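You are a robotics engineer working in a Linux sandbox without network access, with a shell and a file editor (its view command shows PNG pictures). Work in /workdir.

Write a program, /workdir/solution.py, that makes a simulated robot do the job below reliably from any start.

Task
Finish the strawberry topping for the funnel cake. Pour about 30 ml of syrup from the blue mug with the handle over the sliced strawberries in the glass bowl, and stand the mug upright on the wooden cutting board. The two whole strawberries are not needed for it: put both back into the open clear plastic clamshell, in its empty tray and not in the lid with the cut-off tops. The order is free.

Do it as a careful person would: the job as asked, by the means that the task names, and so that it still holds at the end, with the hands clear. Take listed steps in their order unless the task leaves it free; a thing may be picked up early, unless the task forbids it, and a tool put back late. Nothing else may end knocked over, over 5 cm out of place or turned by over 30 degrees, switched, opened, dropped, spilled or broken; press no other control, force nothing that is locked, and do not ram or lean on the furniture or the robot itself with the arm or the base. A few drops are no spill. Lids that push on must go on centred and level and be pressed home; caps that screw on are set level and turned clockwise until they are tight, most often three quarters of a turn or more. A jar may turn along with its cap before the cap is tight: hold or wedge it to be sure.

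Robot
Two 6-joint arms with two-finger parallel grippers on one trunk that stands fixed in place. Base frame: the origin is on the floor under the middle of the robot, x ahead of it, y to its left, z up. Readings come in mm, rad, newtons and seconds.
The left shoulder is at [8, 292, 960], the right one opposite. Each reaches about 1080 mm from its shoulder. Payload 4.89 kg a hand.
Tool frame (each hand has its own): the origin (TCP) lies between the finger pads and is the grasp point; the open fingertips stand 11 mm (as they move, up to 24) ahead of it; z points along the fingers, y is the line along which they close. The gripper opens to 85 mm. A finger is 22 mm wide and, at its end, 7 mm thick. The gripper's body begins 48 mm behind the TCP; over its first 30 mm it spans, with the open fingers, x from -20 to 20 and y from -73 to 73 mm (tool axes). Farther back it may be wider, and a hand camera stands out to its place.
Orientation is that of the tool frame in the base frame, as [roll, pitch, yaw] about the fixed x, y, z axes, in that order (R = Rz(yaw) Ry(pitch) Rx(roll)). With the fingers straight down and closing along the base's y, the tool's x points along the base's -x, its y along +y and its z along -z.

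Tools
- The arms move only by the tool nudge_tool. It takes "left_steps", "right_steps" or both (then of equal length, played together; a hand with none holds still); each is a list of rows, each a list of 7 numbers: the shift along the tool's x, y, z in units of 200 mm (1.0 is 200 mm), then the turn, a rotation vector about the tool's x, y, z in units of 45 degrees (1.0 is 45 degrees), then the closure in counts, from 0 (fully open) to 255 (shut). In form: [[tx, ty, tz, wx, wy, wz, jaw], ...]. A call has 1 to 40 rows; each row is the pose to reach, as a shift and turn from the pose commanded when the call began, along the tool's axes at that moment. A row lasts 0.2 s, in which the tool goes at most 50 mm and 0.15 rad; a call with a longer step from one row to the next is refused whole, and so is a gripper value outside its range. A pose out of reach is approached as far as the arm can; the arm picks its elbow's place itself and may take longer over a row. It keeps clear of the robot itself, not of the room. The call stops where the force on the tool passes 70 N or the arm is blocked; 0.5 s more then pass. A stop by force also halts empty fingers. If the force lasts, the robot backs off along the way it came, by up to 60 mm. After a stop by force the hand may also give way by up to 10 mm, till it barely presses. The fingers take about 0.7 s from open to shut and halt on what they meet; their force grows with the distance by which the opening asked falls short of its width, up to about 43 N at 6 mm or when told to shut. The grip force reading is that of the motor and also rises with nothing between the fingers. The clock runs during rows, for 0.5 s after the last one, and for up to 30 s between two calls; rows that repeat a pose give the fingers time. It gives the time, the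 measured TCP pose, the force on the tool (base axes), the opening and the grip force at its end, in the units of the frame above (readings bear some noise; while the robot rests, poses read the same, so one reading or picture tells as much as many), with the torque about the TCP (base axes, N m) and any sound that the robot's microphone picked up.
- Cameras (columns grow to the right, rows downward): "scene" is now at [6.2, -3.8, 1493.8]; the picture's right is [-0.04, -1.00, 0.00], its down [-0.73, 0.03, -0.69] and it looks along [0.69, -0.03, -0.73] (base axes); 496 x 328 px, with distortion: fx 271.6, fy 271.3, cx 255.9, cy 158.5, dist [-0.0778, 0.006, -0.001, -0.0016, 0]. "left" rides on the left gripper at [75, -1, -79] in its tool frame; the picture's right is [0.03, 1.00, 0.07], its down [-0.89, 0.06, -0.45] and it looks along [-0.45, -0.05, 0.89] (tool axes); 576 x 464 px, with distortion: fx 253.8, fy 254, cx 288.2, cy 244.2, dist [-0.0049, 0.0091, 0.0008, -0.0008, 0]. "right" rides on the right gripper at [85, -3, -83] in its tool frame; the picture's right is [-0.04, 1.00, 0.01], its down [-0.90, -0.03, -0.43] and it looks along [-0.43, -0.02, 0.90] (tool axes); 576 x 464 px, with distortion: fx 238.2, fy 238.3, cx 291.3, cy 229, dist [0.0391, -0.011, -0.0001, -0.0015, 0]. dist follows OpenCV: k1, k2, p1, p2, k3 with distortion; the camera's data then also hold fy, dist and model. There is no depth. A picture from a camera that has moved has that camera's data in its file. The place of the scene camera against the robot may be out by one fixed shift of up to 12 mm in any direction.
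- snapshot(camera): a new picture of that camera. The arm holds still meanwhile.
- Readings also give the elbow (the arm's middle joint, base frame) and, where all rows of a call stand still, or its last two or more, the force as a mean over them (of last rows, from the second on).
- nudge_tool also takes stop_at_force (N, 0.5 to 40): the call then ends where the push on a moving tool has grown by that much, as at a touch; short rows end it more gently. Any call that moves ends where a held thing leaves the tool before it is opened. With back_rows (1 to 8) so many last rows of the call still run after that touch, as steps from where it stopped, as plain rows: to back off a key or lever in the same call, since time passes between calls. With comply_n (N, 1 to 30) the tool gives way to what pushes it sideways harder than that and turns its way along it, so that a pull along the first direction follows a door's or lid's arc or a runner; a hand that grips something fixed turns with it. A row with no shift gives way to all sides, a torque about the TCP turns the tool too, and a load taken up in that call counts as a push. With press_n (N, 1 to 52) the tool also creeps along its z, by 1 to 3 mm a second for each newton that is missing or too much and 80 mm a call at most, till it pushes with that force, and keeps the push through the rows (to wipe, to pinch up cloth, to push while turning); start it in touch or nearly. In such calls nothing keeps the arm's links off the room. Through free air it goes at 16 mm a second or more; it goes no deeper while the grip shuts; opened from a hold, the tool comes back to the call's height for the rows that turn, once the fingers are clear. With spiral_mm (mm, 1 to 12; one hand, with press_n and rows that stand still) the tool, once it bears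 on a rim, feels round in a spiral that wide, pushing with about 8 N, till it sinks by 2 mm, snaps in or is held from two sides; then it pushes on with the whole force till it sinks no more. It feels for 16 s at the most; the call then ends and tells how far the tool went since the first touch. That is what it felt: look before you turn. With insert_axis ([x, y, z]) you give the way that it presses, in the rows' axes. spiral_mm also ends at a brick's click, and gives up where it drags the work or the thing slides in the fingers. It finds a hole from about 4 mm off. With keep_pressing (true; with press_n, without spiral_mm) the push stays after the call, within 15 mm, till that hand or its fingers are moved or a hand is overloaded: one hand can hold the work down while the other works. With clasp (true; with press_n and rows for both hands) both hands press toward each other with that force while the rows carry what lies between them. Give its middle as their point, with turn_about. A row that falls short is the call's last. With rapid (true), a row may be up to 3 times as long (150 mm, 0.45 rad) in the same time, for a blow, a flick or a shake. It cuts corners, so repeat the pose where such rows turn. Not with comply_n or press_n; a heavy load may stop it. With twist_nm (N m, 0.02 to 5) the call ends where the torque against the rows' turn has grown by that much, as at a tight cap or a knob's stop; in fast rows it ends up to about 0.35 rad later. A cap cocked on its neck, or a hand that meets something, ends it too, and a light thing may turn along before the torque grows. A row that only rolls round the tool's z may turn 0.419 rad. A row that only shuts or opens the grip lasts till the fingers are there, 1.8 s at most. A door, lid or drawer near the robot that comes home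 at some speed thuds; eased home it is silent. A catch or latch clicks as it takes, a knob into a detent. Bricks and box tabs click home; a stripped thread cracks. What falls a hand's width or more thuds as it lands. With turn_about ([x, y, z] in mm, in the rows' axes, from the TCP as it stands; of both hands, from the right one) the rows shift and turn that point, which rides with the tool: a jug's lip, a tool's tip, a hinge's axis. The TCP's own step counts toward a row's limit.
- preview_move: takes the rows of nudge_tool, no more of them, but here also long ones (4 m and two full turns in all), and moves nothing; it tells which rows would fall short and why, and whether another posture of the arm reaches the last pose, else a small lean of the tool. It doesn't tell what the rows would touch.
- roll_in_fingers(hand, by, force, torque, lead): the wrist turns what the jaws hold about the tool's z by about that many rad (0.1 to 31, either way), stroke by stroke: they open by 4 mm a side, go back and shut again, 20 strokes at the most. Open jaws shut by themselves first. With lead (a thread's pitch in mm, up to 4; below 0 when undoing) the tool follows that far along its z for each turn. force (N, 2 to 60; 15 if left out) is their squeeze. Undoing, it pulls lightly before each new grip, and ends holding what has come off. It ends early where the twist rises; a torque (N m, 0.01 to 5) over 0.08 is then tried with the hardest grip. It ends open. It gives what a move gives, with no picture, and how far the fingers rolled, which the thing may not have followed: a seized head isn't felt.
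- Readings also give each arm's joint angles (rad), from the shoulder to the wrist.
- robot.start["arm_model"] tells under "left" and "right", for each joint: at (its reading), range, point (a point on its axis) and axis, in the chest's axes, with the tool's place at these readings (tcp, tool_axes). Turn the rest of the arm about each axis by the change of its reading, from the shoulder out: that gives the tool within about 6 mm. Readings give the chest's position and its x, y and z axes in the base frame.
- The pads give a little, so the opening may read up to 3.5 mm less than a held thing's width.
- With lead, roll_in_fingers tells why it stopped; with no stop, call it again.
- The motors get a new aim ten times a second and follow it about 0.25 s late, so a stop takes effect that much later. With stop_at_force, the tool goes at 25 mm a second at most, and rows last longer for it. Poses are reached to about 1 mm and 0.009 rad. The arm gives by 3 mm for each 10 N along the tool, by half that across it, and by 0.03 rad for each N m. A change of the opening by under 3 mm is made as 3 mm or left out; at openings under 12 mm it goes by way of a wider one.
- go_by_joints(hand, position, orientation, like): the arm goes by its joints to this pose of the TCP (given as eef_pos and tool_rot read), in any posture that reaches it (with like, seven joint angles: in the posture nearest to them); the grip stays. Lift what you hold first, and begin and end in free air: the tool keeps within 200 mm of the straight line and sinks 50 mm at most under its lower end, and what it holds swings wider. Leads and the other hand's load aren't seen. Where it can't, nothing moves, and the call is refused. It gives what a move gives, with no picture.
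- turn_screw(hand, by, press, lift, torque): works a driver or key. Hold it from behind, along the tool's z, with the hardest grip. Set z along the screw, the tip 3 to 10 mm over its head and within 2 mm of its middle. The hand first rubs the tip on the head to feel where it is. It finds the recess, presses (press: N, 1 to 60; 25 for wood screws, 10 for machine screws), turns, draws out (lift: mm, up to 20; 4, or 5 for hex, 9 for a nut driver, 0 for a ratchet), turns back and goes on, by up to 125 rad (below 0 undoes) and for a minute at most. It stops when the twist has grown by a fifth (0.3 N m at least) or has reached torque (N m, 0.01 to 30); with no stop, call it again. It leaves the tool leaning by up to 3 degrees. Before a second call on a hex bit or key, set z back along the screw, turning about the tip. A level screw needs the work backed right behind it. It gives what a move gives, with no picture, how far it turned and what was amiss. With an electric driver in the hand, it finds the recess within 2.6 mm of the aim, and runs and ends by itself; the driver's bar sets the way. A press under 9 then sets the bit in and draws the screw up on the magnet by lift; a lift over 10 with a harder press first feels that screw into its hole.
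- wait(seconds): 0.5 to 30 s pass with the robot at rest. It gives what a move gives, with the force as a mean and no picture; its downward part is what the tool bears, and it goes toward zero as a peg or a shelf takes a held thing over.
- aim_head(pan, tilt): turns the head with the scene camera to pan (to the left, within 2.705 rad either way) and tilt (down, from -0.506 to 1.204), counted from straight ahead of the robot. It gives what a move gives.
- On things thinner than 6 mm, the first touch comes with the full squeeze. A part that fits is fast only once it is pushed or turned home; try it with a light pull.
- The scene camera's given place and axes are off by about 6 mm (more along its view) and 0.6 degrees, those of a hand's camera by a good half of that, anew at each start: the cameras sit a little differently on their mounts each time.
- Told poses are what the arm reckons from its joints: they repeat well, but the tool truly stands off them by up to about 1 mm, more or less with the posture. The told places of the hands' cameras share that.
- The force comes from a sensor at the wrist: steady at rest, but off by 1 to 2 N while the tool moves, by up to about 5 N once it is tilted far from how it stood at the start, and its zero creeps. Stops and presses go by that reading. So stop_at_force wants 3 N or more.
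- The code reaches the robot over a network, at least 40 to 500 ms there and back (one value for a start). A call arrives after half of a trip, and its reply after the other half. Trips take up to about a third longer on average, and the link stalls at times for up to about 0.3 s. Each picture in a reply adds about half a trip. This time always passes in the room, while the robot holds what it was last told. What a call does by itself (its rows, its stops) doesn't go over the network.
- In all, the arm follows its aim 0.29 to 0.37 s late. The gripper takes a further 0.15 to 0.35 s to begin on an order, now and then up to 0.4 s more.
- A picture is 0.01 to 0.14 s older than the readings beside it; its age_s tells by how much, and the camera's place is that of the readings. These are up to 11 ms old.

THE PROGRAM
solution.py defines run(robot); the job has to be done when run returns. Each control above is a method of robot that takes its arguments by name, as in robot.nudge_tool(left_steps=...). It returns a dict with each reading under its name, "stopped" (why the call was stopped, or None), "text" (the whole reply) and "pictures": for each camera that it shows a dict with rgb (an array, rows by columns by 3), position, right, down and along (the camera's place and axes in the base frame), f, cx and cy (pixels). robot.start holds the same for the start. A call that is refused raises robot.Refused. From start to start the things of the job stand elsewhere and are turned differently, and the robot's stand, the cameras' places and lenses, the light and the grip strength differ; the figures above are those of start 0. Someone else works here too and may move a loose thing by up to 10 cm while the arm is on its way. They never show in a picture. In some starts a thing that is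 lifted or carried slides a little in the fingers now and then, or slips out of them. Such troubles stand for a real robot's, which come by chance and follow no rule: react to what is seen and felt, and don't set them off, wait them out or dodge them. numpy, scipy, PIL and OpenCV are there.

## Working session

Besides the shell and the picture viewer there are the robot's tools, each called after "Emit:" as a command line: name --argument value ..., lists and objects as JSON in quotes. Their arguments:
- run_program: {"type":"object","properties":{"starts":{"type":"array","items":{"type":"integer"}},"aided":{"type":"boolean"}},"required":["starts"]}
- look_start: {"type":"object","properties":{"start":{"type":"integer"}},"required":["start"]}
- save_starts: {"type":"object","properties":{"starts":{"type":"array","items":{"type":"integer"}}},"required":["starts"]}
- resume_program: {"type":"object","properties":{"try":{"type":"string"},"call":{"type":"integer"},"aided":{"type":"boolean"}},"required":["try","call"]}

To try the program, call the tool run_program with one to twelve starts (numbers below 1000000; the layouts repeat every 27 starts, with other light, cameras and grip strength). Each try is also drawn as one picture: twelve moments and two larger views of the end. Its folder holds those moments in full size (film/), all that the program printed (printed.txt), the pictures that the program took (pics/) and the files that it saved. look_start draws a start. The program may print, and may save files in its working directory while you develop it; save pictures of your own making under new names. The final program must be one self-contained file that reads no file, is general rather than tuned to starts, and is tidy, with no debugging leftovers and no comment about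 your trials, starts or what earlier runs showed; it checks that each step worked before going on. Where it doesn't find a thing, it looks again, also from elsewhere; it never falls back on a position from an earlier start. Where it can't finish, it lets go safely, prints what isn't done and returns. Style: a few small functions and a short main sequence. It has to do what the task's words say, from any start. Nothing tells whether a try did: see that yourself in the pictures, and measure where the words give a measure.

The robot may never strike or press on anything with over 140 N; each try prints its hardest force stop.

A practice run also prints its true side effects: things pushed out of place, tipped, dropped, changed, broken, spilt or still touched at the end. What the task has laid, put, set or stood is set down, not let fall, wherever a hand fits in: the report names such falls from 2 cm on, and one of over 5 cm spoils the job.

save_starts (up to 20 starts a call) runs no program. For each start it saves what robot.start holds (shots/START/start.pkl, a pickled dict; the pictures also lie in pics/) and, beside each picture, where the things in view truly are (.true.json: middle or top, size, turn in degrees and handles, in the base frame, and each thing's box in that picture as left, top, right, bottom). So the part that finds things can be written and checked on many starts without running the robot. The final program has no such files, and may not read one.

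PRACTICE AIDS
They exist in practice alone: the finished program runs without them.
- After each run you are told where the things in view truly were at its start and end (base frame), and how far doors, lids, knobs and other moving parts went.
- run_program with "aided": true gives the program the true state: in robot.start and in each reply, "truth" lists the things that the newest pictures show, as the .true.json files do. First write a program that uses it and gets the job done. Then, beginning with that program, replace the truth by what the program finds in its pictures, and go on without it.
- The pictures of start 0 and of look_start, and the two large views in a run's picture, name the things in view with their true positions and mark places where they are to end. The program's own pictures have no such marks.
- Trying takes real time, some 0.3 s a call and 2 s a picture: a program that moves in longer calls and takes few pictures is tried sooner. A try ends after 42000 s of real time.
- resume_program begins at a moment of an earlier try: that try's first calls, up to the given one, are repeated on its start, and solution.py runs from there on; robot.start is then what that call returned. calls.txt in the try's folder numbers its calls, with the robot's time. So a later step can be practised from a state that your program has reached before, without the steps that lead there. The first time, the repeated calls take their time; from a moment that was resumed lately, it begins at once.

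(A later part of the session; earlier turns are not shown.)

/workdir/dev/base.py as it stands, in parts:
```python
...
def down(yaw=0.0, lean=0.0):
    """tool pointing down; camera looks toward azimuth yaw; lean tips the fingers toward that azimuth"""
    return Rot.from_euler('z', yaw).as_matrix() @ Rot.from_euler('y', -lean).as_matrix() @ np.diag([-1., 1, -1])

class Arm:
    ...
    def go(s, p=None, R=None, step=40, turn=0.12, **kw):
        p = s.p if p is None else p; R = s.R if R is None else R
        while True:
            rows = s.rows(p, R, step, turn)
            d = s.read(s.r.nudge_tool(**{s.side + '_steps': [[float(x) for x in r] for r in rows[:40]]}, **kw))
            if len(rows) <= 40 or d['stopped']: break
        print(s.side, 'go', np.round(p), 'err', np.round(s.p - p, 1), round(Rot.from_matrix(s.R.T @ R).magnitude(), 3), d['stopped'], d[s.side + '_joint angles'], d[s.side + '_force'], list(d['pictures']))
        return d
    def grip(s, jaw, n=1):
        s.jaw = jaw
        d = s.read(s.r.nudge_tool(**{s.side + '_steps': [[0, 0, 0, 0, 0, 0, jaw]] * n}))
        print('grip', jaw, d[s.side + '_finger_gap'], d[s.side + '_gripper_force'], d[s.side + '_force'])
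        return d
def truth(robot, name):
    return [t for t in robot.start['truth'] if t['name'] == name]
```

Emit:
run_program --starts '[5]' --aided true

```text
start 5: the program ran to its end; ended at 53 s after 38 calls; force stops 0; side effects: none; picture: runs/003_start5/film.png
truly, at the start (base frame, mm): mug middle [448.0, -424.0, 956.0], turned 157.0 degrees; glass bowl middle [817.0, -209.0, 952.0], turned -97.0 degrees; cutting board top [727.0, -228.0, 926.0], turned -97.0 degrees; strawberry middle [544.0, -61.0, 921.0], turned -97.0 degrees; strawberry clamshell middle [759.0, 226.0, 928.0], turned 116.0 degrees; strawberry middle [520.0, 148.0, 929.0], turned 56.0 degrees; strawberry top middle [660.0, 284.0, 919.0], turned 96.0 degrees; strawberry top middle [634.0, 337.0, 918.0], turned 95.0 degrees; strawberry top middle [659.0, 343.0, 930.0], turned 79.0 degrees; strawberry top middle [679.0, 318.0, 919.0], turned 99.0 degrees; strawberry top middle [716.0, 308.0, 920.0], turned 107.0 degrees; clamshell lid middle [704.0, 341.0, 923.0], turned to 180.0 degrees (shut 0.0, open 180.0); strawberry top middle [695.0, 355.0, 920.0], turned 84.0 degrees
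truly, at the end (base frame, mm): mug middle [448.0, -424.0, 956.0], turned 157.0 degrees; glass bowl middle [817.0, -209.0, 952.0], turned -97.0 degrees; cutting board top [727.0, -228.0, 926.0], turned -97.0 degrees; strawberry middle [544.0, -61.0, 921.0], turned -97.0 degrees; strawberry clamshell middle [759.0, 226.0, 928.0], turned 116.0 degrees; strawberry middle [520.0, 148.0, 929.0], turned 56.0 degrees; strawberry top middle [660.0, 284.0, 919.0], turned 96.0 degrees; strawberry top middle [634.0, 337.0, 918.0], turned 95.0 degrees; strawberry top middle [679.0, 318.0, 919.0], turned 99.0 degrees; strawberry top middle [659.0, 343.0, 930.0], turned 79.0 degrees; strawberry top middle [716.0, 308.0, 920.0], turned 107.0 degrees; clamshell lid middle [704.0, 341.0, 923.0], turned to 180.0 degrees (shut 0.0, open 180.0); strawberry top middle [695.0, 355.0, 920.0], turned 84.0 degrees; strawberry top middle [718.0, 339.0, 916.0], turned 162.0 degrees; strawberry top middle [740.0, 357.0, 917.0], turned 106.0 degrees; strawberry top middle [721.0, 378.0, 918.0], turned 116.0 degrees
truly, parts that move: clamshell lid turns from 0 (shut) to 180 (open) degrees: 180 at the start, 180 to 180 on the way, 180 at the end; top utensil unit drawer slides from 0 (shut) to 475 (open) mm: 0 at the start, 0 to 0 on the way, 0 at the end
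its end (1 is at the shoulder); short by 28.0 mm and 0.0 rad; no clear posture reaches the last pose from here)', 'truth': [{'name': 'mug', 'centre': [448.0, -424.0, 956.0], 'size': [116.0, 78.0, 95.0], 'yaw': 157.0, 'tilt': 0, 'foot_top_z': [908.0, 1003.0], 'handles': [[399.0, -403.0, 964.0]]}, {'name': 'glass bowl', 'centre': [817.0, -209.0, 952.0], 'size': [126.0, 126.0, 50.0], 'yaw': -97.0, 'tilt': 0, 'foot_top_z': [926.0, 977.0]}, {'name': 'cutting board', 'top': [727.0, -228.0, 926.0], 'size': [320.0, 124.0], 'yaw': -97.0}, {'name': 'strawberry', 'centre': [544.0, -61.0, 921.0], 'size': [30.0, 27.0, 43.0], 'yaw': -97.0, 'tilt': 85, 'foot_top_z': [904.0, 937.0]}, {'name': 'strawberry clamshell', 'centre': [759.0, 226.0, 928.0], 'size': [120.0, 184.0, 37.0], 'yaw': 116.0, 'tilt': 1, 'foot_top_z': [908.0, 948.0]}, {'name': 'strawberry', 'centre': [520.0, 148.0, 929.0], 'size': [30.0, 27.0, 42.0], 'yaw': 56.0, 'tilt': 0, 'foot_top_z': [908.0, 950.0]}, {'name': 'strawberry top', 'centre': [660.0, 284.0, 919.0], 'size': [36.0, 32.0, 16.0], 'yaw': 96.0, 'tilt': 1, 'foot_top_z': [910.0, 927.0]}, {'name': 'strawberry top', 'centre': [634.0, 337.0, 918.0], 'size': [33.0, 30.0, 14.0], 'yaw': 95.0, 'tilt': 1, 'foot_top_z': [910.0, 925.0]}, {'name': 'strawberry top', 'centre': [679.0, 318.0, 919.0], 'size': [37.0, 33.0, 16.0], 'yaw': 99.0, 'tilt': 179, 'foot_top_z': [911.0, 928.0]}, {'name': 'strawberry top', 'centre': [659.0, 343.0, 930.0], 'size': [47.0, 35.0, 21.0], 'yaw': 79.0, 'tilt': 36, 'foot_top_z': [906.0, 955.0]}, {'name': 'strawberry top', 'centre': [716.0, 308.0, 920.0], 'size': [34.0, 30.0, 17.0], 'yaw': 107.0, 'tilt': 179, 'foot_top_z': [911.0, 929.0]}, {'name': 'clamshell lid', 'centre': [704.0, 341.0, 923.0], 'handles': [[679.0, 393.0, 944.0]], 'moves': 'turns',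 'axis': [-0.9, -0.43, -0.01], 'pivot': [731.0, 283.0, 947.0], 'now': 180.0, 'shut_open': [0.0, 180.0]}, {'name': 'strawberry top', 'centre': [695.0, 355.0, 920.0], 'size': [48.0, 36.0, 18.0], 'yaw': 84.0, 'tilt': 179, 'foot_top_z': [911.0, 930.0]}, {'name': 'strawberry top', 'centre': [718.0, 339.0, 916.0], 'size': [30.0, 24.0, 9.0], 'yaw': 162.0, 'tilt': 1, 'foot_top_z': [911.0, 921.0]}, {'name': 'strawberry top', 'centre': [740.0, 357.0, 917.0], 'size': [27.0, 24.0, 11.0], 'yaw': 106.0, 'tilt': 179, 'foot_top_z': [912.0, 923.0]}, {'name': 'strawberry top', 'centre': [721.0, 378.0, 918.0], 'size': [32.0, 34.0, 9.0], 'yaw': 116.0, 'tilt': 6, 'foot_top_z': [911.0, 924.0]}], 'pictures': {}}
```

```bash
cd /workdir; ls runs/003_start5 runs/003_start5/*/; cut -c1-400 runs/003_start5/printed.txt; cat runs/003_start5/calls.txt | cut -c1-200
```

```text
runs/003_start5:
calls.txt
film
film.png
pics
printed.txt
solution.py

runs/003_start5/film/:
00_0s.png
01_6s.png
02_8s.png
03_13s.png
04_18s.png
05_25s.png
06_25s.png
07_32s.png
08_38s.png
09_43s.png
10_50s.png
11_53s.png

runs/003_start5/pics/:
000_left.json
000_left.png
000_right.json
000_right.png
000_scene.json
000_scene.png
005_scene.json
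005_scene.png
007_right.json
007_right.png
009_right.json
009_right.png
012_right.json
012_right.png
014_right.json
014_right.png
016_right.json
016_right.png
021_left.json
021_left.png
023_left.json
023_left.png
025_left.json
025_left.png
028_left.json
028_left.png
030_left.json
030_left.png
044_left.json
044_left.png
[{'name': 'mug', 'centre': [448.0, -424.0, 956.0], 'size': [116.0, 78.0, 95.0], 'yaw': 157.0, 'tilt': 0, 'foot_top_z': [908.0, 1003.0], 'handles': [[399.0, -403.0, 964.0]]}, {'name': 'glass bowl', 'centre': [817.0, -209.0, 952.0], 'size': [126.0, 126.0, 50.0], 'yaw': -97.0, 'tilt': 0, 'foot_top_z': [926.0, 977.0]}, {'name': 'cutting board', 'top': [727.0, -228.0, 926.0], 'size': [320.0, 124.0], 'y
left go [ 400  650 1250] err [0.5 0.3 0.6] 0.004 None [-0.929, -0.202, 0.0, 1.471, 1.267, 1.569, -0.929] [-0.1, -0.5, 0.5] []
time_s: 3.4
left_eef_pos: [400.5, 650.3, 1250.6]
left_tool_rot: [-3.138, 0.0, 3.141]
left_force: [-0.1, -0.5, 0.5]
left_torque: [0.1, -0.01, -0.01]
left_finger_gap: 85.3
left_gripper_force: 0.0
left_joint angles: [-0.929, -0.202, 0.0, 1.471, 1.267, 1.569, -0.929]
left_elbow: [15.0, 348.1, 1376.1]
right_eef_pos: [387.1, -274.6, 1282.3]
right_tool_rot: [3.14, 0.0, 3.142]
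right_force: [0.3, 0.3, -0.2]
right_torque: [-0.04, 0.04, 0.0]
right_finger_gap: 85.3
right_gripper_force: 0.0
right_joint angles: [0.033, -0.302, 0.0, 1.457, 1.154, 1.569, 0.035]
right_elbow: [-67.2, -416.9, 1366.1]
left joints allow a turn about the tool's z of: [2.094, -3.84]
chest position: [0.1, 0.1, 960.0]
chest axes: [[1.0, 0.0001, 0.0], [-0.0001, 1.0, 0.0001], [0.0, -0.0001, 1.0]]
head pan, tilt: [-0.127, 0.827]
right go [ 400 -650 1250] err [-0.2 -0.3 -0.1] 0.005 None [-0.93, -0.204, 0.0, 1.473, 1.267, 1.567, -0.93] [0.2, 0.3, -0.1] []
time_s: 7.5
left_eef_pos: [400.4, 650.2, 1250.4]
left_tool_rot: [3.141, 0.0, -3.141]
left_force: [-0.2, -0.4, 0.5]
left_torque: [0.07, -0.01, 0.01]
left_finger_gap: 85.3
left_gripper_force: 0.1
left_joint angles: [-0.927, -0.202, 0.0, 1.473, 1.269, 1.571, -0.927]
left_elbow: [14.0, 346.9, 1376.2]
right_eef_pos: [399.9, -649.9, 1249.8]
right_tool_rot: [3.14, 0.0, 3.142]
right_force: [0.2, 0.5, -0.2]
right_torque: [-0.07, 0.03, 0.0]
right_finger_gap: 85.3
right_gripper_force: 0.1
right_joint angles: [-0.929, -0.206, 0.0, 1.475, 1.269, 1.569, -0.929]
right_elbow: [14.0, -346.3, 1376.0]
chest position: [0.1, 0.2, 960.0]
chest axes: [[1.0, 0.0, 0.0], [0.0, 1.0, 0.0], [0.0, 0.0, 1.0]]
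head pan, tilt: [0.0, 0.7]
taken [{'name': 'mug', 'centre': [448.0, -424.0, 956.0], 'size': [116.0, 78.0, 95.0], 'yaw': 157.0, 'tilt': 0, 'foot_top_z': [908.0, 1003.0], 'handles': [[399.0, -403.0, 964.0]]}, {'name': 'glass bowl', 'centre': [817.0, -209.0, 952.0], 'size': [126.0, 126.0, 50.0], 'yaw': -97.0, 'tilt': 0, 'foot_top_z': [926.0, 977.0]}, {'name': 'cutting board', 'top': [727.0, -228.0, 926.0], 'size': [320.0, 124.
right go [ 448. -424. 1128.] err [-0.8 -0.1 -1.4] 0.009 None [-0.36, -0.304, 0.0, 1.866, 1.559, 1.578, -0.358] [0.1, -0.1, -0.2] []
right go [ 448. -424. 1038.] err [ 0.6 -0.2  0.2] 0.003 None [-0.363, -0.281, 0.0, 2.079, 1.801, 1.571, -0.361] [0.5, 0.0, -0.1] []
[{'name': 'mug', 'centre': [448.0, -424.0, 956.0], 'size': [116.0, 78.0, 95.0], 'yaw': 157.0, 'tilt': 0, 'foot_top_z': [908.0, 1003.0], 'handles': [[399.0, -403.0, 964.0]]}, {'name': 'glass bowl', 'centre': [817.0, -209.0, 952.0], 'size': [126.0, 126.0, 50.0], 'yaw': -97.0, 'tilt': 0, 'foot_top_z': [926.0, 977.0]}, {'name': 'cutting board', 'top': [727.0, -228.0, 926.0], 'size': [320.0, 124.0], 'y
right go [ 508. -424. 1038.] err [0.4 0.9 0.1] 0.004 None [-0.309, -0.12, 0.0, 1.955, 1.836, 1.573, -0.309] [0.0, 0.1, 0.0] []
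right go [ 817. -209. 1128.] err [-0.9  0.9  1.7] 0.01 None [0.099, 0.768, 0.0, 0.531, 1.3, 1.567, 0.093] [0.0, 0.5, -0.1] []
right go [ 817. -209. 1028.] err [-0.8 -0.8 -0.1] 0.006 None [0.098, 0.723, 0.0, 0.873, 1.597, 1.566, 0.099] [0.6, 0.3, 0.1] []
[{'name': 'mug', 'centre': [448.0, -424.0, 956.0], 'size': [116.0, 78.0, 95.0], 'yaw': 157.0, 'tilt': 0, 'foot_top_z': [908.0, 1003.0], 'handles': [[399.0, -403.0, 964.0]]}, {'name': 'glass bowl', 'centre': [817.0, -209.0, 952.0], 'size': [126.0, 126.0, 50.0], 'yaw': -97.0, 'tilt': 0, 'foot_top_z': [926.0, 977.0]}, {'name': 'cutting board', 'top': [727.0, -228.0, 926.0], 'size': [320.0, 124.0], 'y
right go [ 500 -500 1200] err [-0.6  2.3  2.7] 0.002 None [-0.48, -0.143, 0.0, 1.55, 1.407, 1.573, -0.478] [0.5, 0.2, 0.2] []
left go [ 759.  276. 1128.] err [ 0.1 -0.2 -1.7] 0.003 None [0.016, 0.522, 0.0, 0.946, 1.466, 1.573, 0.016] [-0.2, -0.3, 0.0] []
left go [ 759.  276. 1028.] err [-0.3  0.3  0. ] 0.001 None [0.014, 0.525, 0.0, 1.194, 1.717, 1.571, 0.014] [-0.5, -0.2, 0.2] []
[{'name': 'mug', 'centre': [448.0, -424.0, 956.0], 'size': [116.0, 78.0, 95.0], 'yaw': 157.0, 'tilt': 0, 'foot_top_z': [908.0, 1003.0], 'handles': [[399.0, -403.0, 964.0]]}, {'name': 'glass bowl', 'centre': [817.0, -209.0, 952.0], 'size': [126.0, 126.0, 50.0], 'yaw': -97.0, 'tilt': 0, 'foot_top_z': [926.0, 977.0]}, {'name': 'cutting board', 'top': [727.0, -228.0, 926.0], 'size': [320.0, 124.0], 'y
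left go [ 659.  276. 1058.] err [-0.3  1.  -0.3] 0.003 None [0.017, 0.115, 0.0, 1.824, 2.34, 1.574, 0.016] [-0.8, -0.5, 0.3] []
left go [ 544.  -61. 1008.] err [-0.6 -0.4 -1.3] 0.009 None [0.588, 0.463, 0.0, 1.342, 1.798, 1.576, 0.586] [0.0, 0.0, 0.6] []
left go [ 520.  148. 1008.] err [ 0.2  0.8 -0.6] 0.006 None [0.276, 0.113, 0.0, 1.805, 1.918, 1.566, 0.276] [-0.3, -0.7, 0.5] []
grip 50 68.5 0.1 [-0.1, -0.5, 0.3]
grip 100 52.5 0.0 [-0.1, -0.8, 0.5]
grip 130 41.2 0.0 [-0.3, -0.6, 0.3]
grip 150 35.3 0.1 [-0.4, -0.6, 0.5]
grip 160 31.3 0.1 [0.0, -0.6, 0.5]
grip 170 28.3 0.1 [-0.1, 0.0, 0.5]
grip 180 25.2 0.0 [-0.4, -0.5, 0.4]
grip 200 18.5 0.1 [-0.1, -0.4, 0.4]
grip 230 8.4 0.0 [-0.2, -0.3, 0.5]
grip 255 0.0 22.2 [-0.5, -0.3, 0.4]
time_s: 52.7
left_eef_pos: [520.3, 148.5, 1007.5]
left_tool_rot: [-3.135, 0.0, 3.141]
left_force: [-0.6, -0.3, 0.2]
left_mean force: [-0.33, -0.47, 0.46]
left_torque: [0.06, -0.08, 0.01]
left_finger_gap: 0.0
left_gripper_force: 23.0
left_joint angles: [0.276, 0.113, 0.0, 1.805, 1.918, 1.564, 0.276]
left_elbow: [103.8, 400.1, 1382.0]
right_eef_pos: [499.5, -498.2, 1202.3]
right_tool_rot: [-3.14, -0.003, 3.14]
right_force: [0.1, 0.2, 0.1]
right_mean force: [0.05, 0.11, 0.04]
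right_torque: [-0.03, 0.04, 0.02]
right_finger_gap: 85.3
right_gripper_force: 0.0
right_joint angles: [-0.478, -0.141, 0.0, 1.548, 1.405, 1.574, -0.478]
right_elbow: [10.0, -385.9, 1381.0]
chest position: [0.1, 0.2, 960.0]
chest axes: [[1.0, 0.0, 0.0], [0.0, 1.0, 0.0], [0.0, 0.0, 1.0]]
head pan, tilt: [0.0, 0.7]
{'stopped': None, 'text': 'left hand would fall short: row 2, 3 (row 2: joint 3 at its end (1 is at the shoulder); short by 28.0 mm and 0.0 rad; no clear posture reaches the last pose from here)', 'left hand would fall short': 'row 2, 3 (row 2: joint 3 at its end (1 is at the shoulder); short by 28.0 mm and 0.0 rad; no clear posture reaches the last pose from here)', 'truth': [{'name': 'mug', 'cen
1 3.4 s nudge_tool
2 6.2 s nudge_tool
3 7.5 s aim_head
4 7.6 s snapshot
5 10.0 s nudge_tool
6 10.2 s snapshot
7 11.7 s nudge_tool
8 11.8 s snapshot
9 13.2 s nudge_tool
10 13.4 s snapshot
11 16.4 s nudge_tool
12 16.6 s snapshot
13 18.1 s nudge_tool
14 18.3 s snapshot
15 21.6 s nudge_tool
16 25.3 s nudge_tool
17 25.5 s snapshot
18 27.0 s nudge_tool
19 27.2 s snapshot
20 28.9 s nudge_tool
21 29.1 s snapshot
22 32.0 s nudge_tool
23 32.2 s snapshot
24 34.4 s nudge_tool
25 34.5 s snapshot
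26 36.1 s nudge_tool
27 37.5 s nudge_tool
28 38.9 s nudge_tool
29 40.2 s nudge_tool
30 41.8 s nudge_tool
31 43.5 s nudge_tool
32 45.1 s nudge_tool
33 46.6 s nudge_tool
34 48.0 s nudge_tool
35 49.8 s nudge_tool
36 50.0 s snapshot
37 52.7 s wait
38 52.9 s preview_move
```

View /workdir/runs/003_start5/film.png

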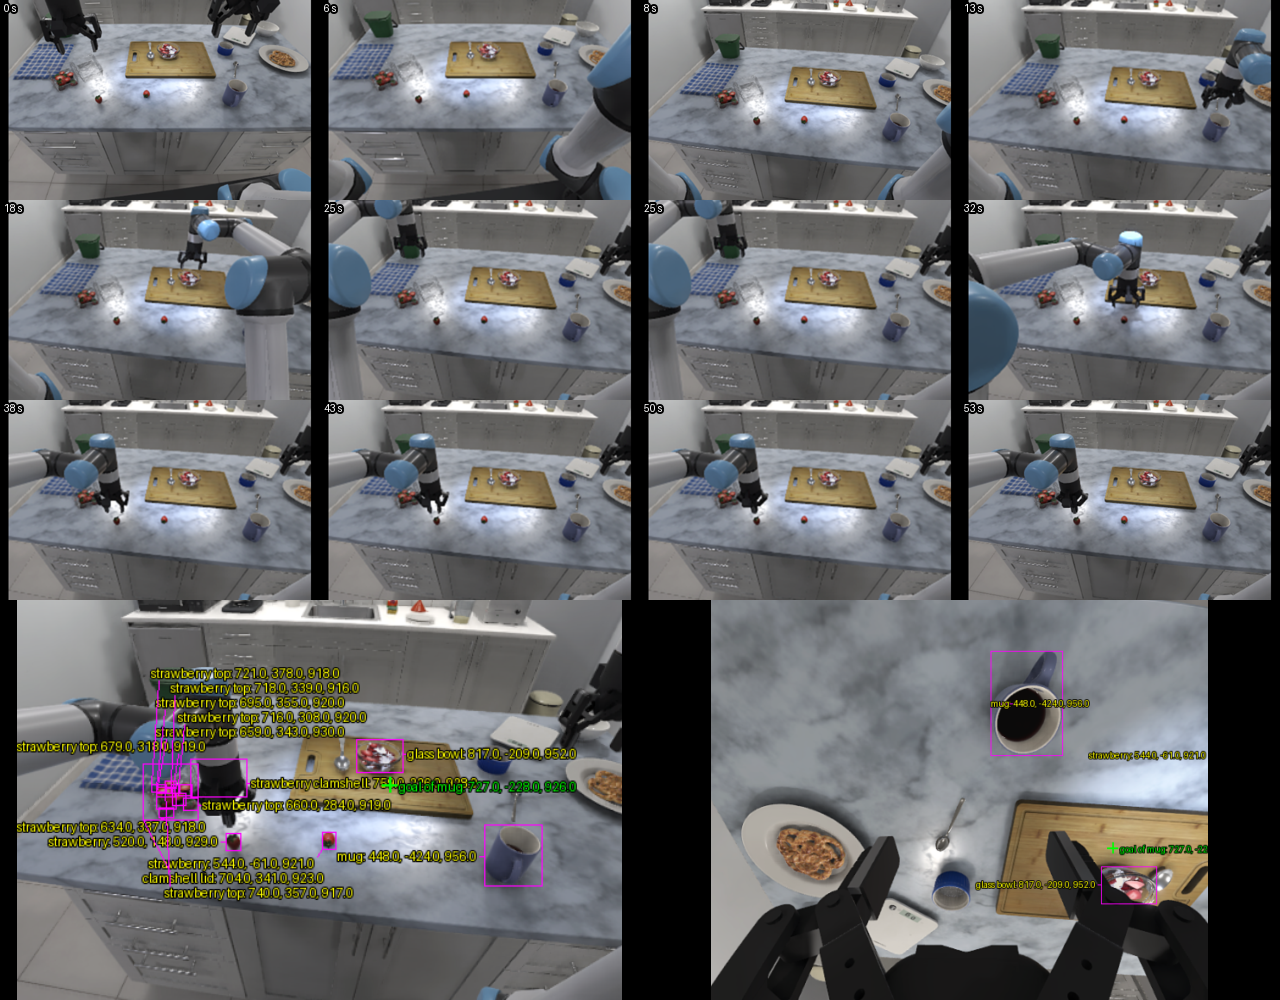

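```bash
cd /workdir; cat > dev/mont.py <<'E'
import sys,cv2,numpy as np,os
def mont(ims,out,cols=3,scale=1.0,names=None):
    H=max(i.shape[0] for i in ims);W=max(i.shape[1] for i in ims)
    T=[]
    for k,i in enumerate(ims):
        t=np.zeros((H,W,3),np.uint8);t[:i.shape[0],:i.shape[1]]=i if i.ndim==3 else i[...,None]
        t=cv2.resize(t,None,fx=scale,fy=scale,interpolation=cv2.INTER_CUBIC if scale>1 else cv2.INTER_AREA)
        if names: cv2.putText(t,str(names[k]),(4,16),0,0.5,(0,255,255),1)
        T.append(t)
    while len(T)%cols: T.append(T[0]*0)
    cv2.imwrite(out,np.vstack([np.hstack(T[i:i+cols]) for i in range(0,len(T),cols)]))
if __name__=='__main__':
    fs=sys.argv[3:]
    mont([cv2.imread(f) for f in fs],'dev/m.png',int(sys.argv[1]),float(sys.argv[2]),[f.split('/')[1]+' '+os.path.basename(f)[:-4] for f in fs])
E
cd /workdir; P=runs/003_start5/pics; python3 dev/mont.py 3 1.15 $P/005*.png $P/007*.png $P/009*.png $P/012*.png $P/014*.png $P/016*.png $P/021*.png $P/023*.png $P/025*.png $P/028*.png $P/030*.png $P/044*.png
```

```text
(no output)
```

View /workdir/dev/m.png

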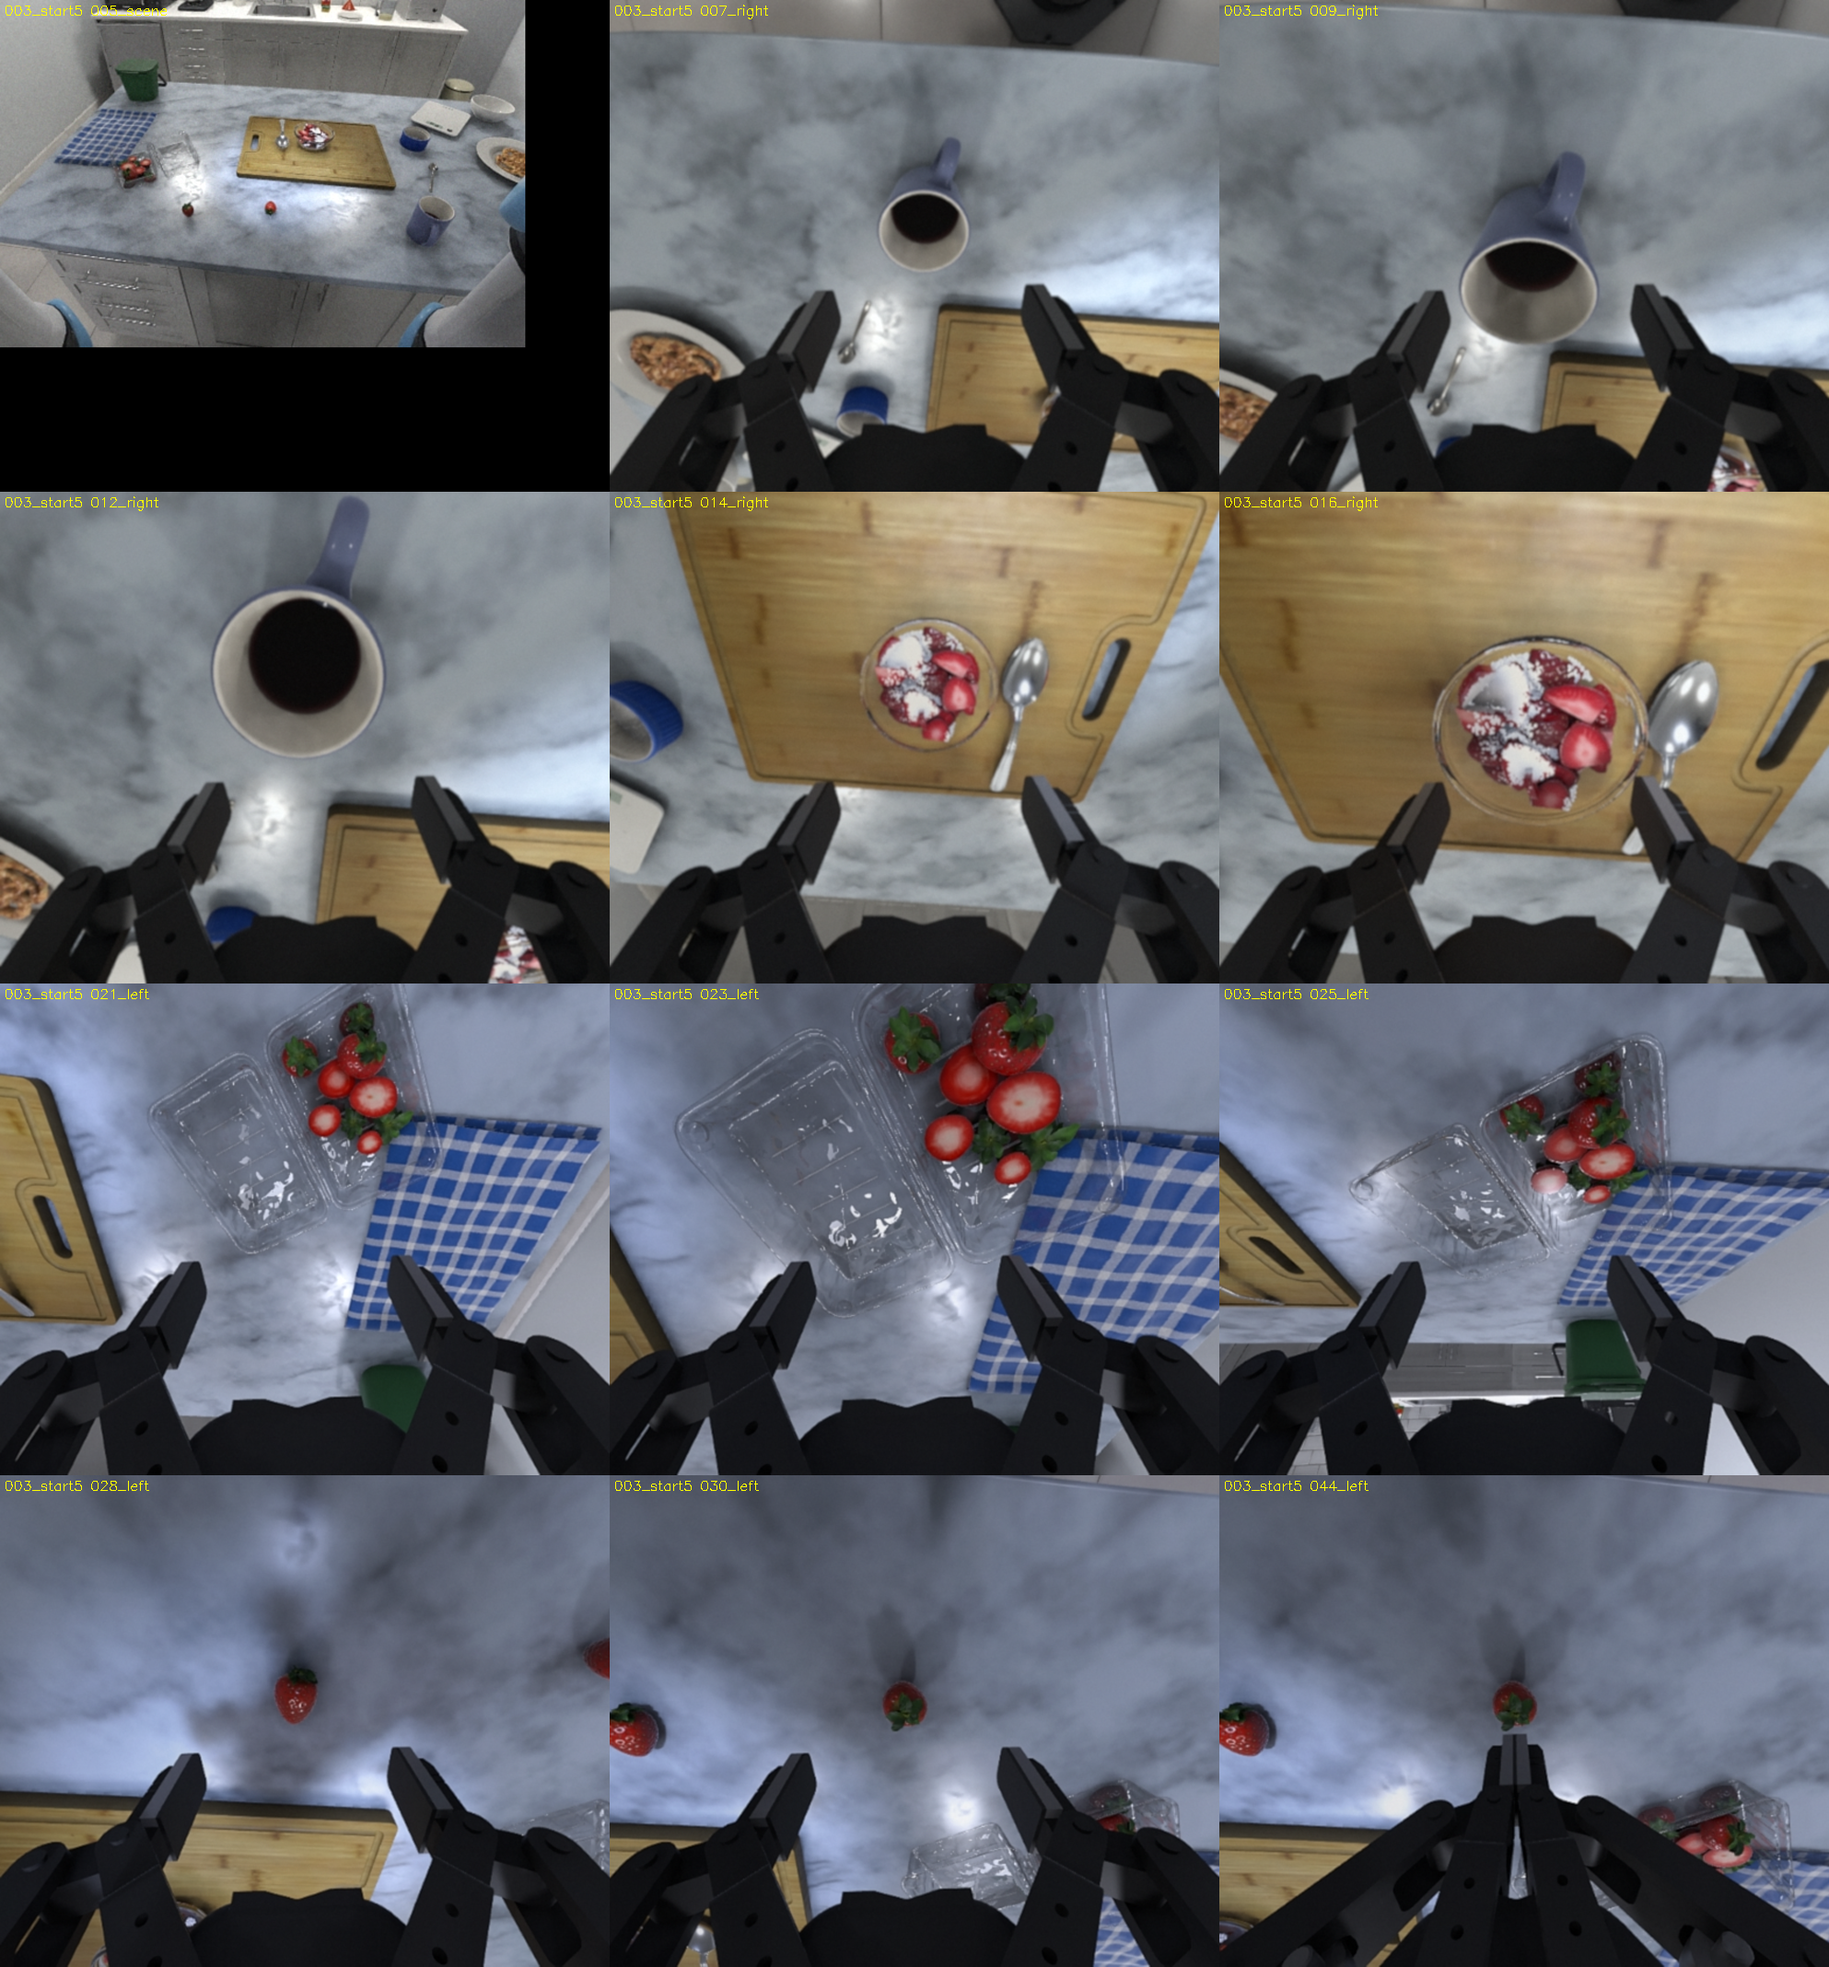

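```bash
cd /workdir; cat > dev/e2.py <<'E'
def run(robot):
    L, R = Arm(robot, 'left'), Arm(robot, 'right')
    m = truth(robot, 'mug')[0]; mug = np.array(m['centre'])
    bowl = np.array(truth(robot, 'glass bowl')[0]['centre']); board = np.array(truth(robot, 'cutting board')[0]['top'])
    z0 = m['foot_top_z'][0]; rim = z0 + 95
    yaw = np.radians(m['yaw'] - 180); yaw = (yaw + np.pi) % (2 * np.pi) - np.pi
    log = []
    def snap(c, tag):
        d = robot.snapshot(camera=c); a = R if c != 'left' else L
        log.append(dict(tag=tag, cam=c, pic=d['pictures'][c], p=R.p, R=R.R, truth=d['truth']))
        if c == 'right': print(tag, [t for t in d['truth'] if t['name'] in ('mug',)])
    def weigh(tag):
        d = robot.wait(seconds=3); print('weigh', tag, d['time_s'], d['right_mean force'], d['right_torque'])
    L.go([bowl[0] - 30, bowl[1] + 260, bowl[2] + 170], down(-np.pi / 2, 0.5))
    R.go([*mug[:2], rim + 40], down(yaw)); R.go([*mug[:2], rim + 40], down(yaw)); snap('right', 'above'); weigh('empty')
    R.go([*mug[:2], rim - 16], down(yaw), stop_at_force=6); snap('right', 'around')
    R.grip(255, 3); snap('right', 'gripped')
    R.go([*mug[:2], rim + 100], down(yaw), step=20); snap('right', 'lifted'); weigh('lifted'); weigh('lifted')
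    py = np.radians(-130)
    lip = np.array([-39, 0, -16.])
    def pose(t, h):
        Rm = down(py, -np.radians(t))
        return np.array([bowl[0], bowl[1], bowl[2] + 25 + h]) - 10 * np.array([np.cos(py), np.sin(py), 0]) - Rm @ lip, Rm
    R.go(*pose(0, 115), step=20, turn=0.08); snap('right', 'over'); snap('left', 'over'); weigh('over'); weigh('over')
    for t in [20, 35, 42, 46, 50, 52, 54, 56, 58, 60, 62]:
        R.go(*pose(t, 95 * np.cos(np.radians(t)) + 20), turn=0.04); snap('right', t); snap('left', t); weigh(t)
    snap('right', 'late'); snap('scene', 'late')
    for t in [40, 20, 0]:
        R.go(*pose(t, 95 * np.cos(np.radians(t)) + 20), turn=0.06)
    snap('right', 'back'); snap('left', 'back'); weigh('back'); weigh('back')
    R.go([board[0] - 20, board[1] - 60, R.p[2]], step=20)
    R.go([*R.p[:2], board[2] + 95 - 16 + 10], step=20)
    R.go([*R.p[:2], board[2] + 95 - 16 - 10], stop_at_force=4, step=2)
    R.grip(0, 3)
    R.go(R.p + [0, 0, 60], step=10); snap('right', 'placed')
    pickle.dump(log, open('log.pkl', 'wb'))
E
cat dev/base.py dev/e2.py > solution.py
```

```text
(no output)
```

Emit:
run_program --starts '[5]' --aided true

```text
start 5: the program ran to its end; ended at 128 s after 77 calls; force stops 0; side effects: none; picture: runs/004_start5/film.png
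truly, at the start (base frame, mm): mug middle [448.0, -424.0, 956.0], turned 157.0 degrees; glass bowl middle [817.0, -209.0, 952.0], turned -97.0 degrees; cutting board top [727.0, -228.0, 926.0], turned -97.0 degrees; strawberry middle [544.0, -61.0, 921.0], turned -97.0 degrees; strawberry clamshell middle [759.0, 226.0, 928.0], turned 116.0 degrees; strawberry middle [520.0, 148.0, 929.0], turned 56.0 degrees; strawberry top middle [660.0, 284.0, 919.0], turned 96.0 degrees; strawberry top middle [634.0, 337.0, 918.0], turned 95.0 degrees; strawberry top middle [659.0, 343.0, 930.0], turned 79.0 degrees; strawberry top middle [679.0, 318.0, 919.0], turned 99.0 degrees; strawberry top middle [716.0, 308.0, 920.0], turned 107.0 degrees; clamshell lid middle [704.0, 341.0, 923.0], turned to 180.0 degrees (shut 0.0, open 180.0); strawberry top middle [695.0, 355.0, 920.0], turned 84.0 degrees
truly, at the end (base frame, mm): mug middle [706.0, -288.0, 974.0], turned 51.0 degrees; glass bowl middle [817.0, -209.0, 952.0], turned -97.0 degrees; cutting board top [727.0, -228.0, 926.0], turned -97.0 degrees; strawberry middle [544.0, -61.0, 921.0], turned -97.0 degrees; strawberry clamshell middle [759.0, 226.0, 928.0], turned 116.0 degrees; strawberry middle [520.0, 148.0, 929.0], turned 56.0 degrees; strawberry slice middle [771.0, -221.0, 960.0], turned 116.0 degrees; strawberry slice middle [791.0, -234.0, 956.0], turned 58.0 degrees; strawberry slice middle [788.0, -226.0, 960.0], turned -41.0 degrees; strawberry slice middle [812.0, -245.0, 960.0], turned -10.0 degrees; strawberry slice middle [784.0, -205.0, 952.0], turned -172.0 degrees; strawberry slice middle [812.0, -243.0, 949.0], turned -117.0 degrees; strawberry slice middle [804.0, -213.0, 959.0], turned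 -37.0 degrees; strawberry slice middle [831.0, -246.0, 963.0], turned -25.0 degrees; strawberry slice middle [821.0, -221.0, 962.0], turned 170.0 degrees; strawberry slice middle [781.0, -186.0, 953.0], turned -153.0 degrees
truly, parts that move: clamshell lid turns from 0 (shut) to 180 (open) degrees: 180 at the start, 180 to 180 on the way, 180 at the end
9, -6.31] [-0.06, 0.24, 0.25]
right go [ 845. -176. 1070.] err [-0.3 -0.6 -0.1] 0.005 None [-0.079, 0.576, 0.0, 1.518, 2.878, 0.787, 2.531] [3.8, 2.2, -6.6] []
60 [{'name': 'mug', 'centre': [862.0, -155.0, 1055.0], 'size': [116.0, 78.0, 95.0], 'yaw': 51.0, 'tilt': 60, 'foot_top_z': [981.0, 1129.0], 'handles': [[875.0, -139.0, 1105.0]]}]
weigh 60 96.6 [4.02, 2.32, -6.51] [-0.04, 0.21, 0.24]
right go [ 844. -176. 1069.] err [ 0.9  0.6 -0.2] 0.004 None [-0.082, 0.59, 0.0, 1.531, 2.95, 0.768, 2.553] [4.1, 1.5, -5.8] []
62 [{'name': 'mug', 'centre': [863.0, -154.0, 1054.0], 'size': [116.0, 78.0, 95.0], 'yaw': 52.0, 'tilt': 62, 'foot_top_z': [980.0, 1128.0], 'handles': [[874.0, -140.0, 1105.0]]}]
weigh 62 101.9 [4.09, 1.38, -6.32] [0.01, 0.2, 0.28]
late [{'name': 'mug', 'centre': [863.0, -154.0, 1054.0], 'size': [116.0, 78.0, 95.0], 'yaw': 52.0, 'tilt': 62, 'foot_top_z': [980.0, 1128.0], 'handles': [[874.0, -140.0, 1105.0]]}]
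right go [ 849. -171. 1083.] err [ 0.2 -0.4  0. ] 0.006 None [-0.005, 0.546, 0.0, 1.292, 2.337, 1.052, 2.398] [3.0, 2.0, -5.7] []
right go [ 851. -169. 1085.] err [-0.5  0.5 -0.4] 0.008 None [0.072, 0.658, 0.0, 0.935, 1.84, 1.319, 2.377] [1.4, 1.5, -5.1] []
right go [ 848. -171. 1076.] err [ 0.4 -0.8 -0.3] 0.002 None [0.141, 0.911, 0.0, 0.408, 1.321, 1.573, 2.41] [-0.4, 0.4, -3.9] []
back [{'name': 'mug', 'centre': [849.0, -172.0, 1045.0], 'size': [116.0, 78.0, 95.0], 'yaw': 51.0, 'tilt': 0, 'foot_top_z': [997.0, 1093.0], 'handles': [[883.0, -130.0, 1053.0]]}]
weigh back 113.2 [0.02, 0.26, -3.95] [0.0, -0.06, 0.01]
weigh back 116.9 [0.02, 0.28, -3.9] [0.02, -0.02, 0.01]
right go [ 707. -288. 1076.] err [-0.6  0.6  1.1] 0.002 None [-0.002, 0.374, 0.0, 1.292, 1.669, 1.571, 2.267] [0.4, 0.5, -3.7] []
right go [ 706. -287. 1015.] err [-0.3 -0.7  0.1] 0.002 None [-0.003, 0.398, 0.0, 1.419, 1.819, 1.571, 2.265] [-0.1, 0.1, -4.0] []
right go [ 706. -288.  995.] err [ 0.4  0.1 10.8] 0.002 stopped in row 8 (right hand): the force on the tool changed by as much as was asked; the commanded pose now lies on the row's line, as far along as the tool got [-0.002, 0.405, 0.0, 1.431, 1.84, 1.574, 2.267] [0.0, 0.3, -1.6] []
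grip 0 85.3 0.1 [0.1, 0.1, 0.9]
right go [ 706. -288. 1066.] err [-0.2  0.   0. ] 0.0 None [-0.002, 0.377, 0.0, 1.316, 1.695, 1.573, 2.267] [0.0, 0.6, -0.2] []
placed [{'name': 'mug', 'centre': [706.0, -288.0, 974.0], 'size': [116.0, 78.0, 95.0], 'yaw': 51.0, 'tilt': 0, 'foot_top_z': [926.0, 1021.0], 'handles': [[741.0, -246.0, 982.0]]}]
```

```bash
cd /workdir; ls runs/004_start5; grep -E "weigh|grip|around|lifted" runs/004_start5/printed.txt | cut -c1-220; sed -n 1,8p runs/004_start5/printed.txt | cut -c1-200; python3 - <<'E'
import pickle,sys,glob
sys.path.insert(0,'dev')
from mont import mont
f=glob.glob('runs/004_start5/**/log.pkl',recursive=True)[0];print(f)
log=pickle.load(open(f,'rb'))
L=[l for l in log if l['cam']=='right']
mont([l['pic']['rgb'][220:464,150:440,::-1] for l in L],'dev/m.png',5,1.3,[l['tag'] for l in L])
L=[l for l in log if l['cam']=='left']
mont([l['pic']['rgb'][180:464,150:440,::-1][::-1,::-1] for l in L],'dev/m2.png',5,1.3,[l['tag'] for l in L])
E
```

```text
calls.txt
film
film.png
log.pkl
pics
printed.txt
solution.py
weigh empty 11.2 [-0.05, 0.28, -0.25] [-0.04, -0.02, 0.02]
around [{'name': 'mug', 'centre': [448.0, -424.0, 956.0], 'size': [116.0, 78.0, 95.0], 'yaw': 157.0, 'tilt': 0, 'foot_top_z': [908.0, 1003.0], 'handles': [[399.0, -403.0, 964.0]]}]
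grip 255 77.3 27.9 [0.4, -0.5, 0.1]
gripped [{'name': 'mug', 'centre': [448.0, -424.0, 956.0], 'size': [116.0, 78.0, 95.0], 'yaw': 157.0, 'tilt': 0, 'foot_top_z': [908.0, 1003.0], 'handles': [[399.0, -403.0, 964.0]]}]
lifted [{'name': 'mug', 'centre': [447.0, -424.0, 1071.0], 'size': [116.0, 78.0, 95.0], 'yaw': 158.0, 'tilt': 1, 'foot_top_z': [1023.0, 1119.0], 'handles': [[398.0, -404.0, 1080.0]]}]
weigh lifted 22.6 [0.29, -0.45, -4.91] [0.1, 0.07, -0.01]
weigh lifted 26.3 [0.25, -0.44, -4.89] [0.1, 0.07, -0.02]
weigh over 36.2 [-0.03, -0.01, -3.94] [0.03, -0.1, 0.02]
weigh over 39.9 [-0.05, -0.01, -3.91] [0.06, -0.06, 0.02]
weigh 20 46.8 [1.46, 1.5, -5.22] [-0.18, 0.19, 0.02]
weigh 35 53.2 [2.48, 1.77, -6.14] [-0.15, 0.24, 0.08]
weigh 42 59.1 [2.43, 1.81, -6.49] [-0.13, 0.19, 0.06]
weigh 46 64.7 [3.64, 2.5, -6.59] [-0.13, 0.27, 0.13]
weigh 50 70.2 [3.52, 2.13, -6.35] [-0.12, 0.32, 0.19]
weigh 52 75.5 [4.03, 2.06, -6.15] [-0.14, 0.32, 0.22]
weigh 54 80.7 [3.77, 1.97, -6.85] [-0.06, 0.25, 0.19]
weigh 56 86.0 [3.52, 1.88, -6.88] [-0.01, 0.19, 0.2]
weigh 58 91.3 [3.9, 1.99, -6.31] [-0.06, 0.24, 0.25]
weigh 60 96.6 [4.02, 2.32, -6.51] [-0.04, 0.21, 0.24]
weigh 62 101.9 [4.09, 1.38, -6.32] [0.01, 0.2, 0.28]
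weigh back 113.2 [0.02, 0.26, -3.95] [0.0, -0.06, 0.01]
weigh back 116.9 [0.02, 0.28, -3.9] [0.02, -0.02, 0.01]
grip 0 85.3 0.1 [0.1, 0.1, 0.9]
left go [ 787.   51. 1122.] err [-0.1  0.1 -0.7] 0.003 None [0.159, 0.682, 0.0, 0.796, 1.564, 1.077, -1.388] [-0.9, 0.0, 1.5] []
right go [ 448. -424. 1043.] err [-0.9 -0.1 -0.2] 0.004 None [-0.361, -0.284, 0.0, 2.07, 1.784, 1.574, 0.042] [0.1, 0.1, 0.0] []
right go [ 448. -424. 1043.] err [ 0.3 -0.1 -0.4] 0.003 None [-0.361, -0.281, 0.0, 2.066, 1.784, 1.573, 0.042] [-0.2, 0.4, -0.2] []
above [{'name': 'mug', 'centre': [448.0, -424.0, 956.0], 'size': [116.0, 78.0, 95.0], 'yaw': 157.0, 'tilt': 0, 'foot_top_z': [908.0, 1003.0], 'handles': [[399.0, -403.0, 964.0]]}]
weigh empty 11.2 [-0.05, 0.28, -0.25] [-0.04, -0.02, 0.02]
right go [ 448. -424.  987.] err [0.5 0.7 0.5] 0.009 None [-0.367, -0.241, 0.0, 2.187, 1.95, 1.562, 0.037] [0.6, 0.3, 0.2] []
around [{'name': 'mug', 'centre': [448.0, -424.0, 956.0], 'size': [116.0, 78.0, 95.0], 'yaw': 157.0, 'tilt': 0, 'foot_top_z': [908.0, 1003.0], 'handles': [[399.0, -403.0, 964.0]]}]
grip 255 77.3 27.9 [0.4, -0.5, 0.1]
runs/004_start5/log.pkl
```

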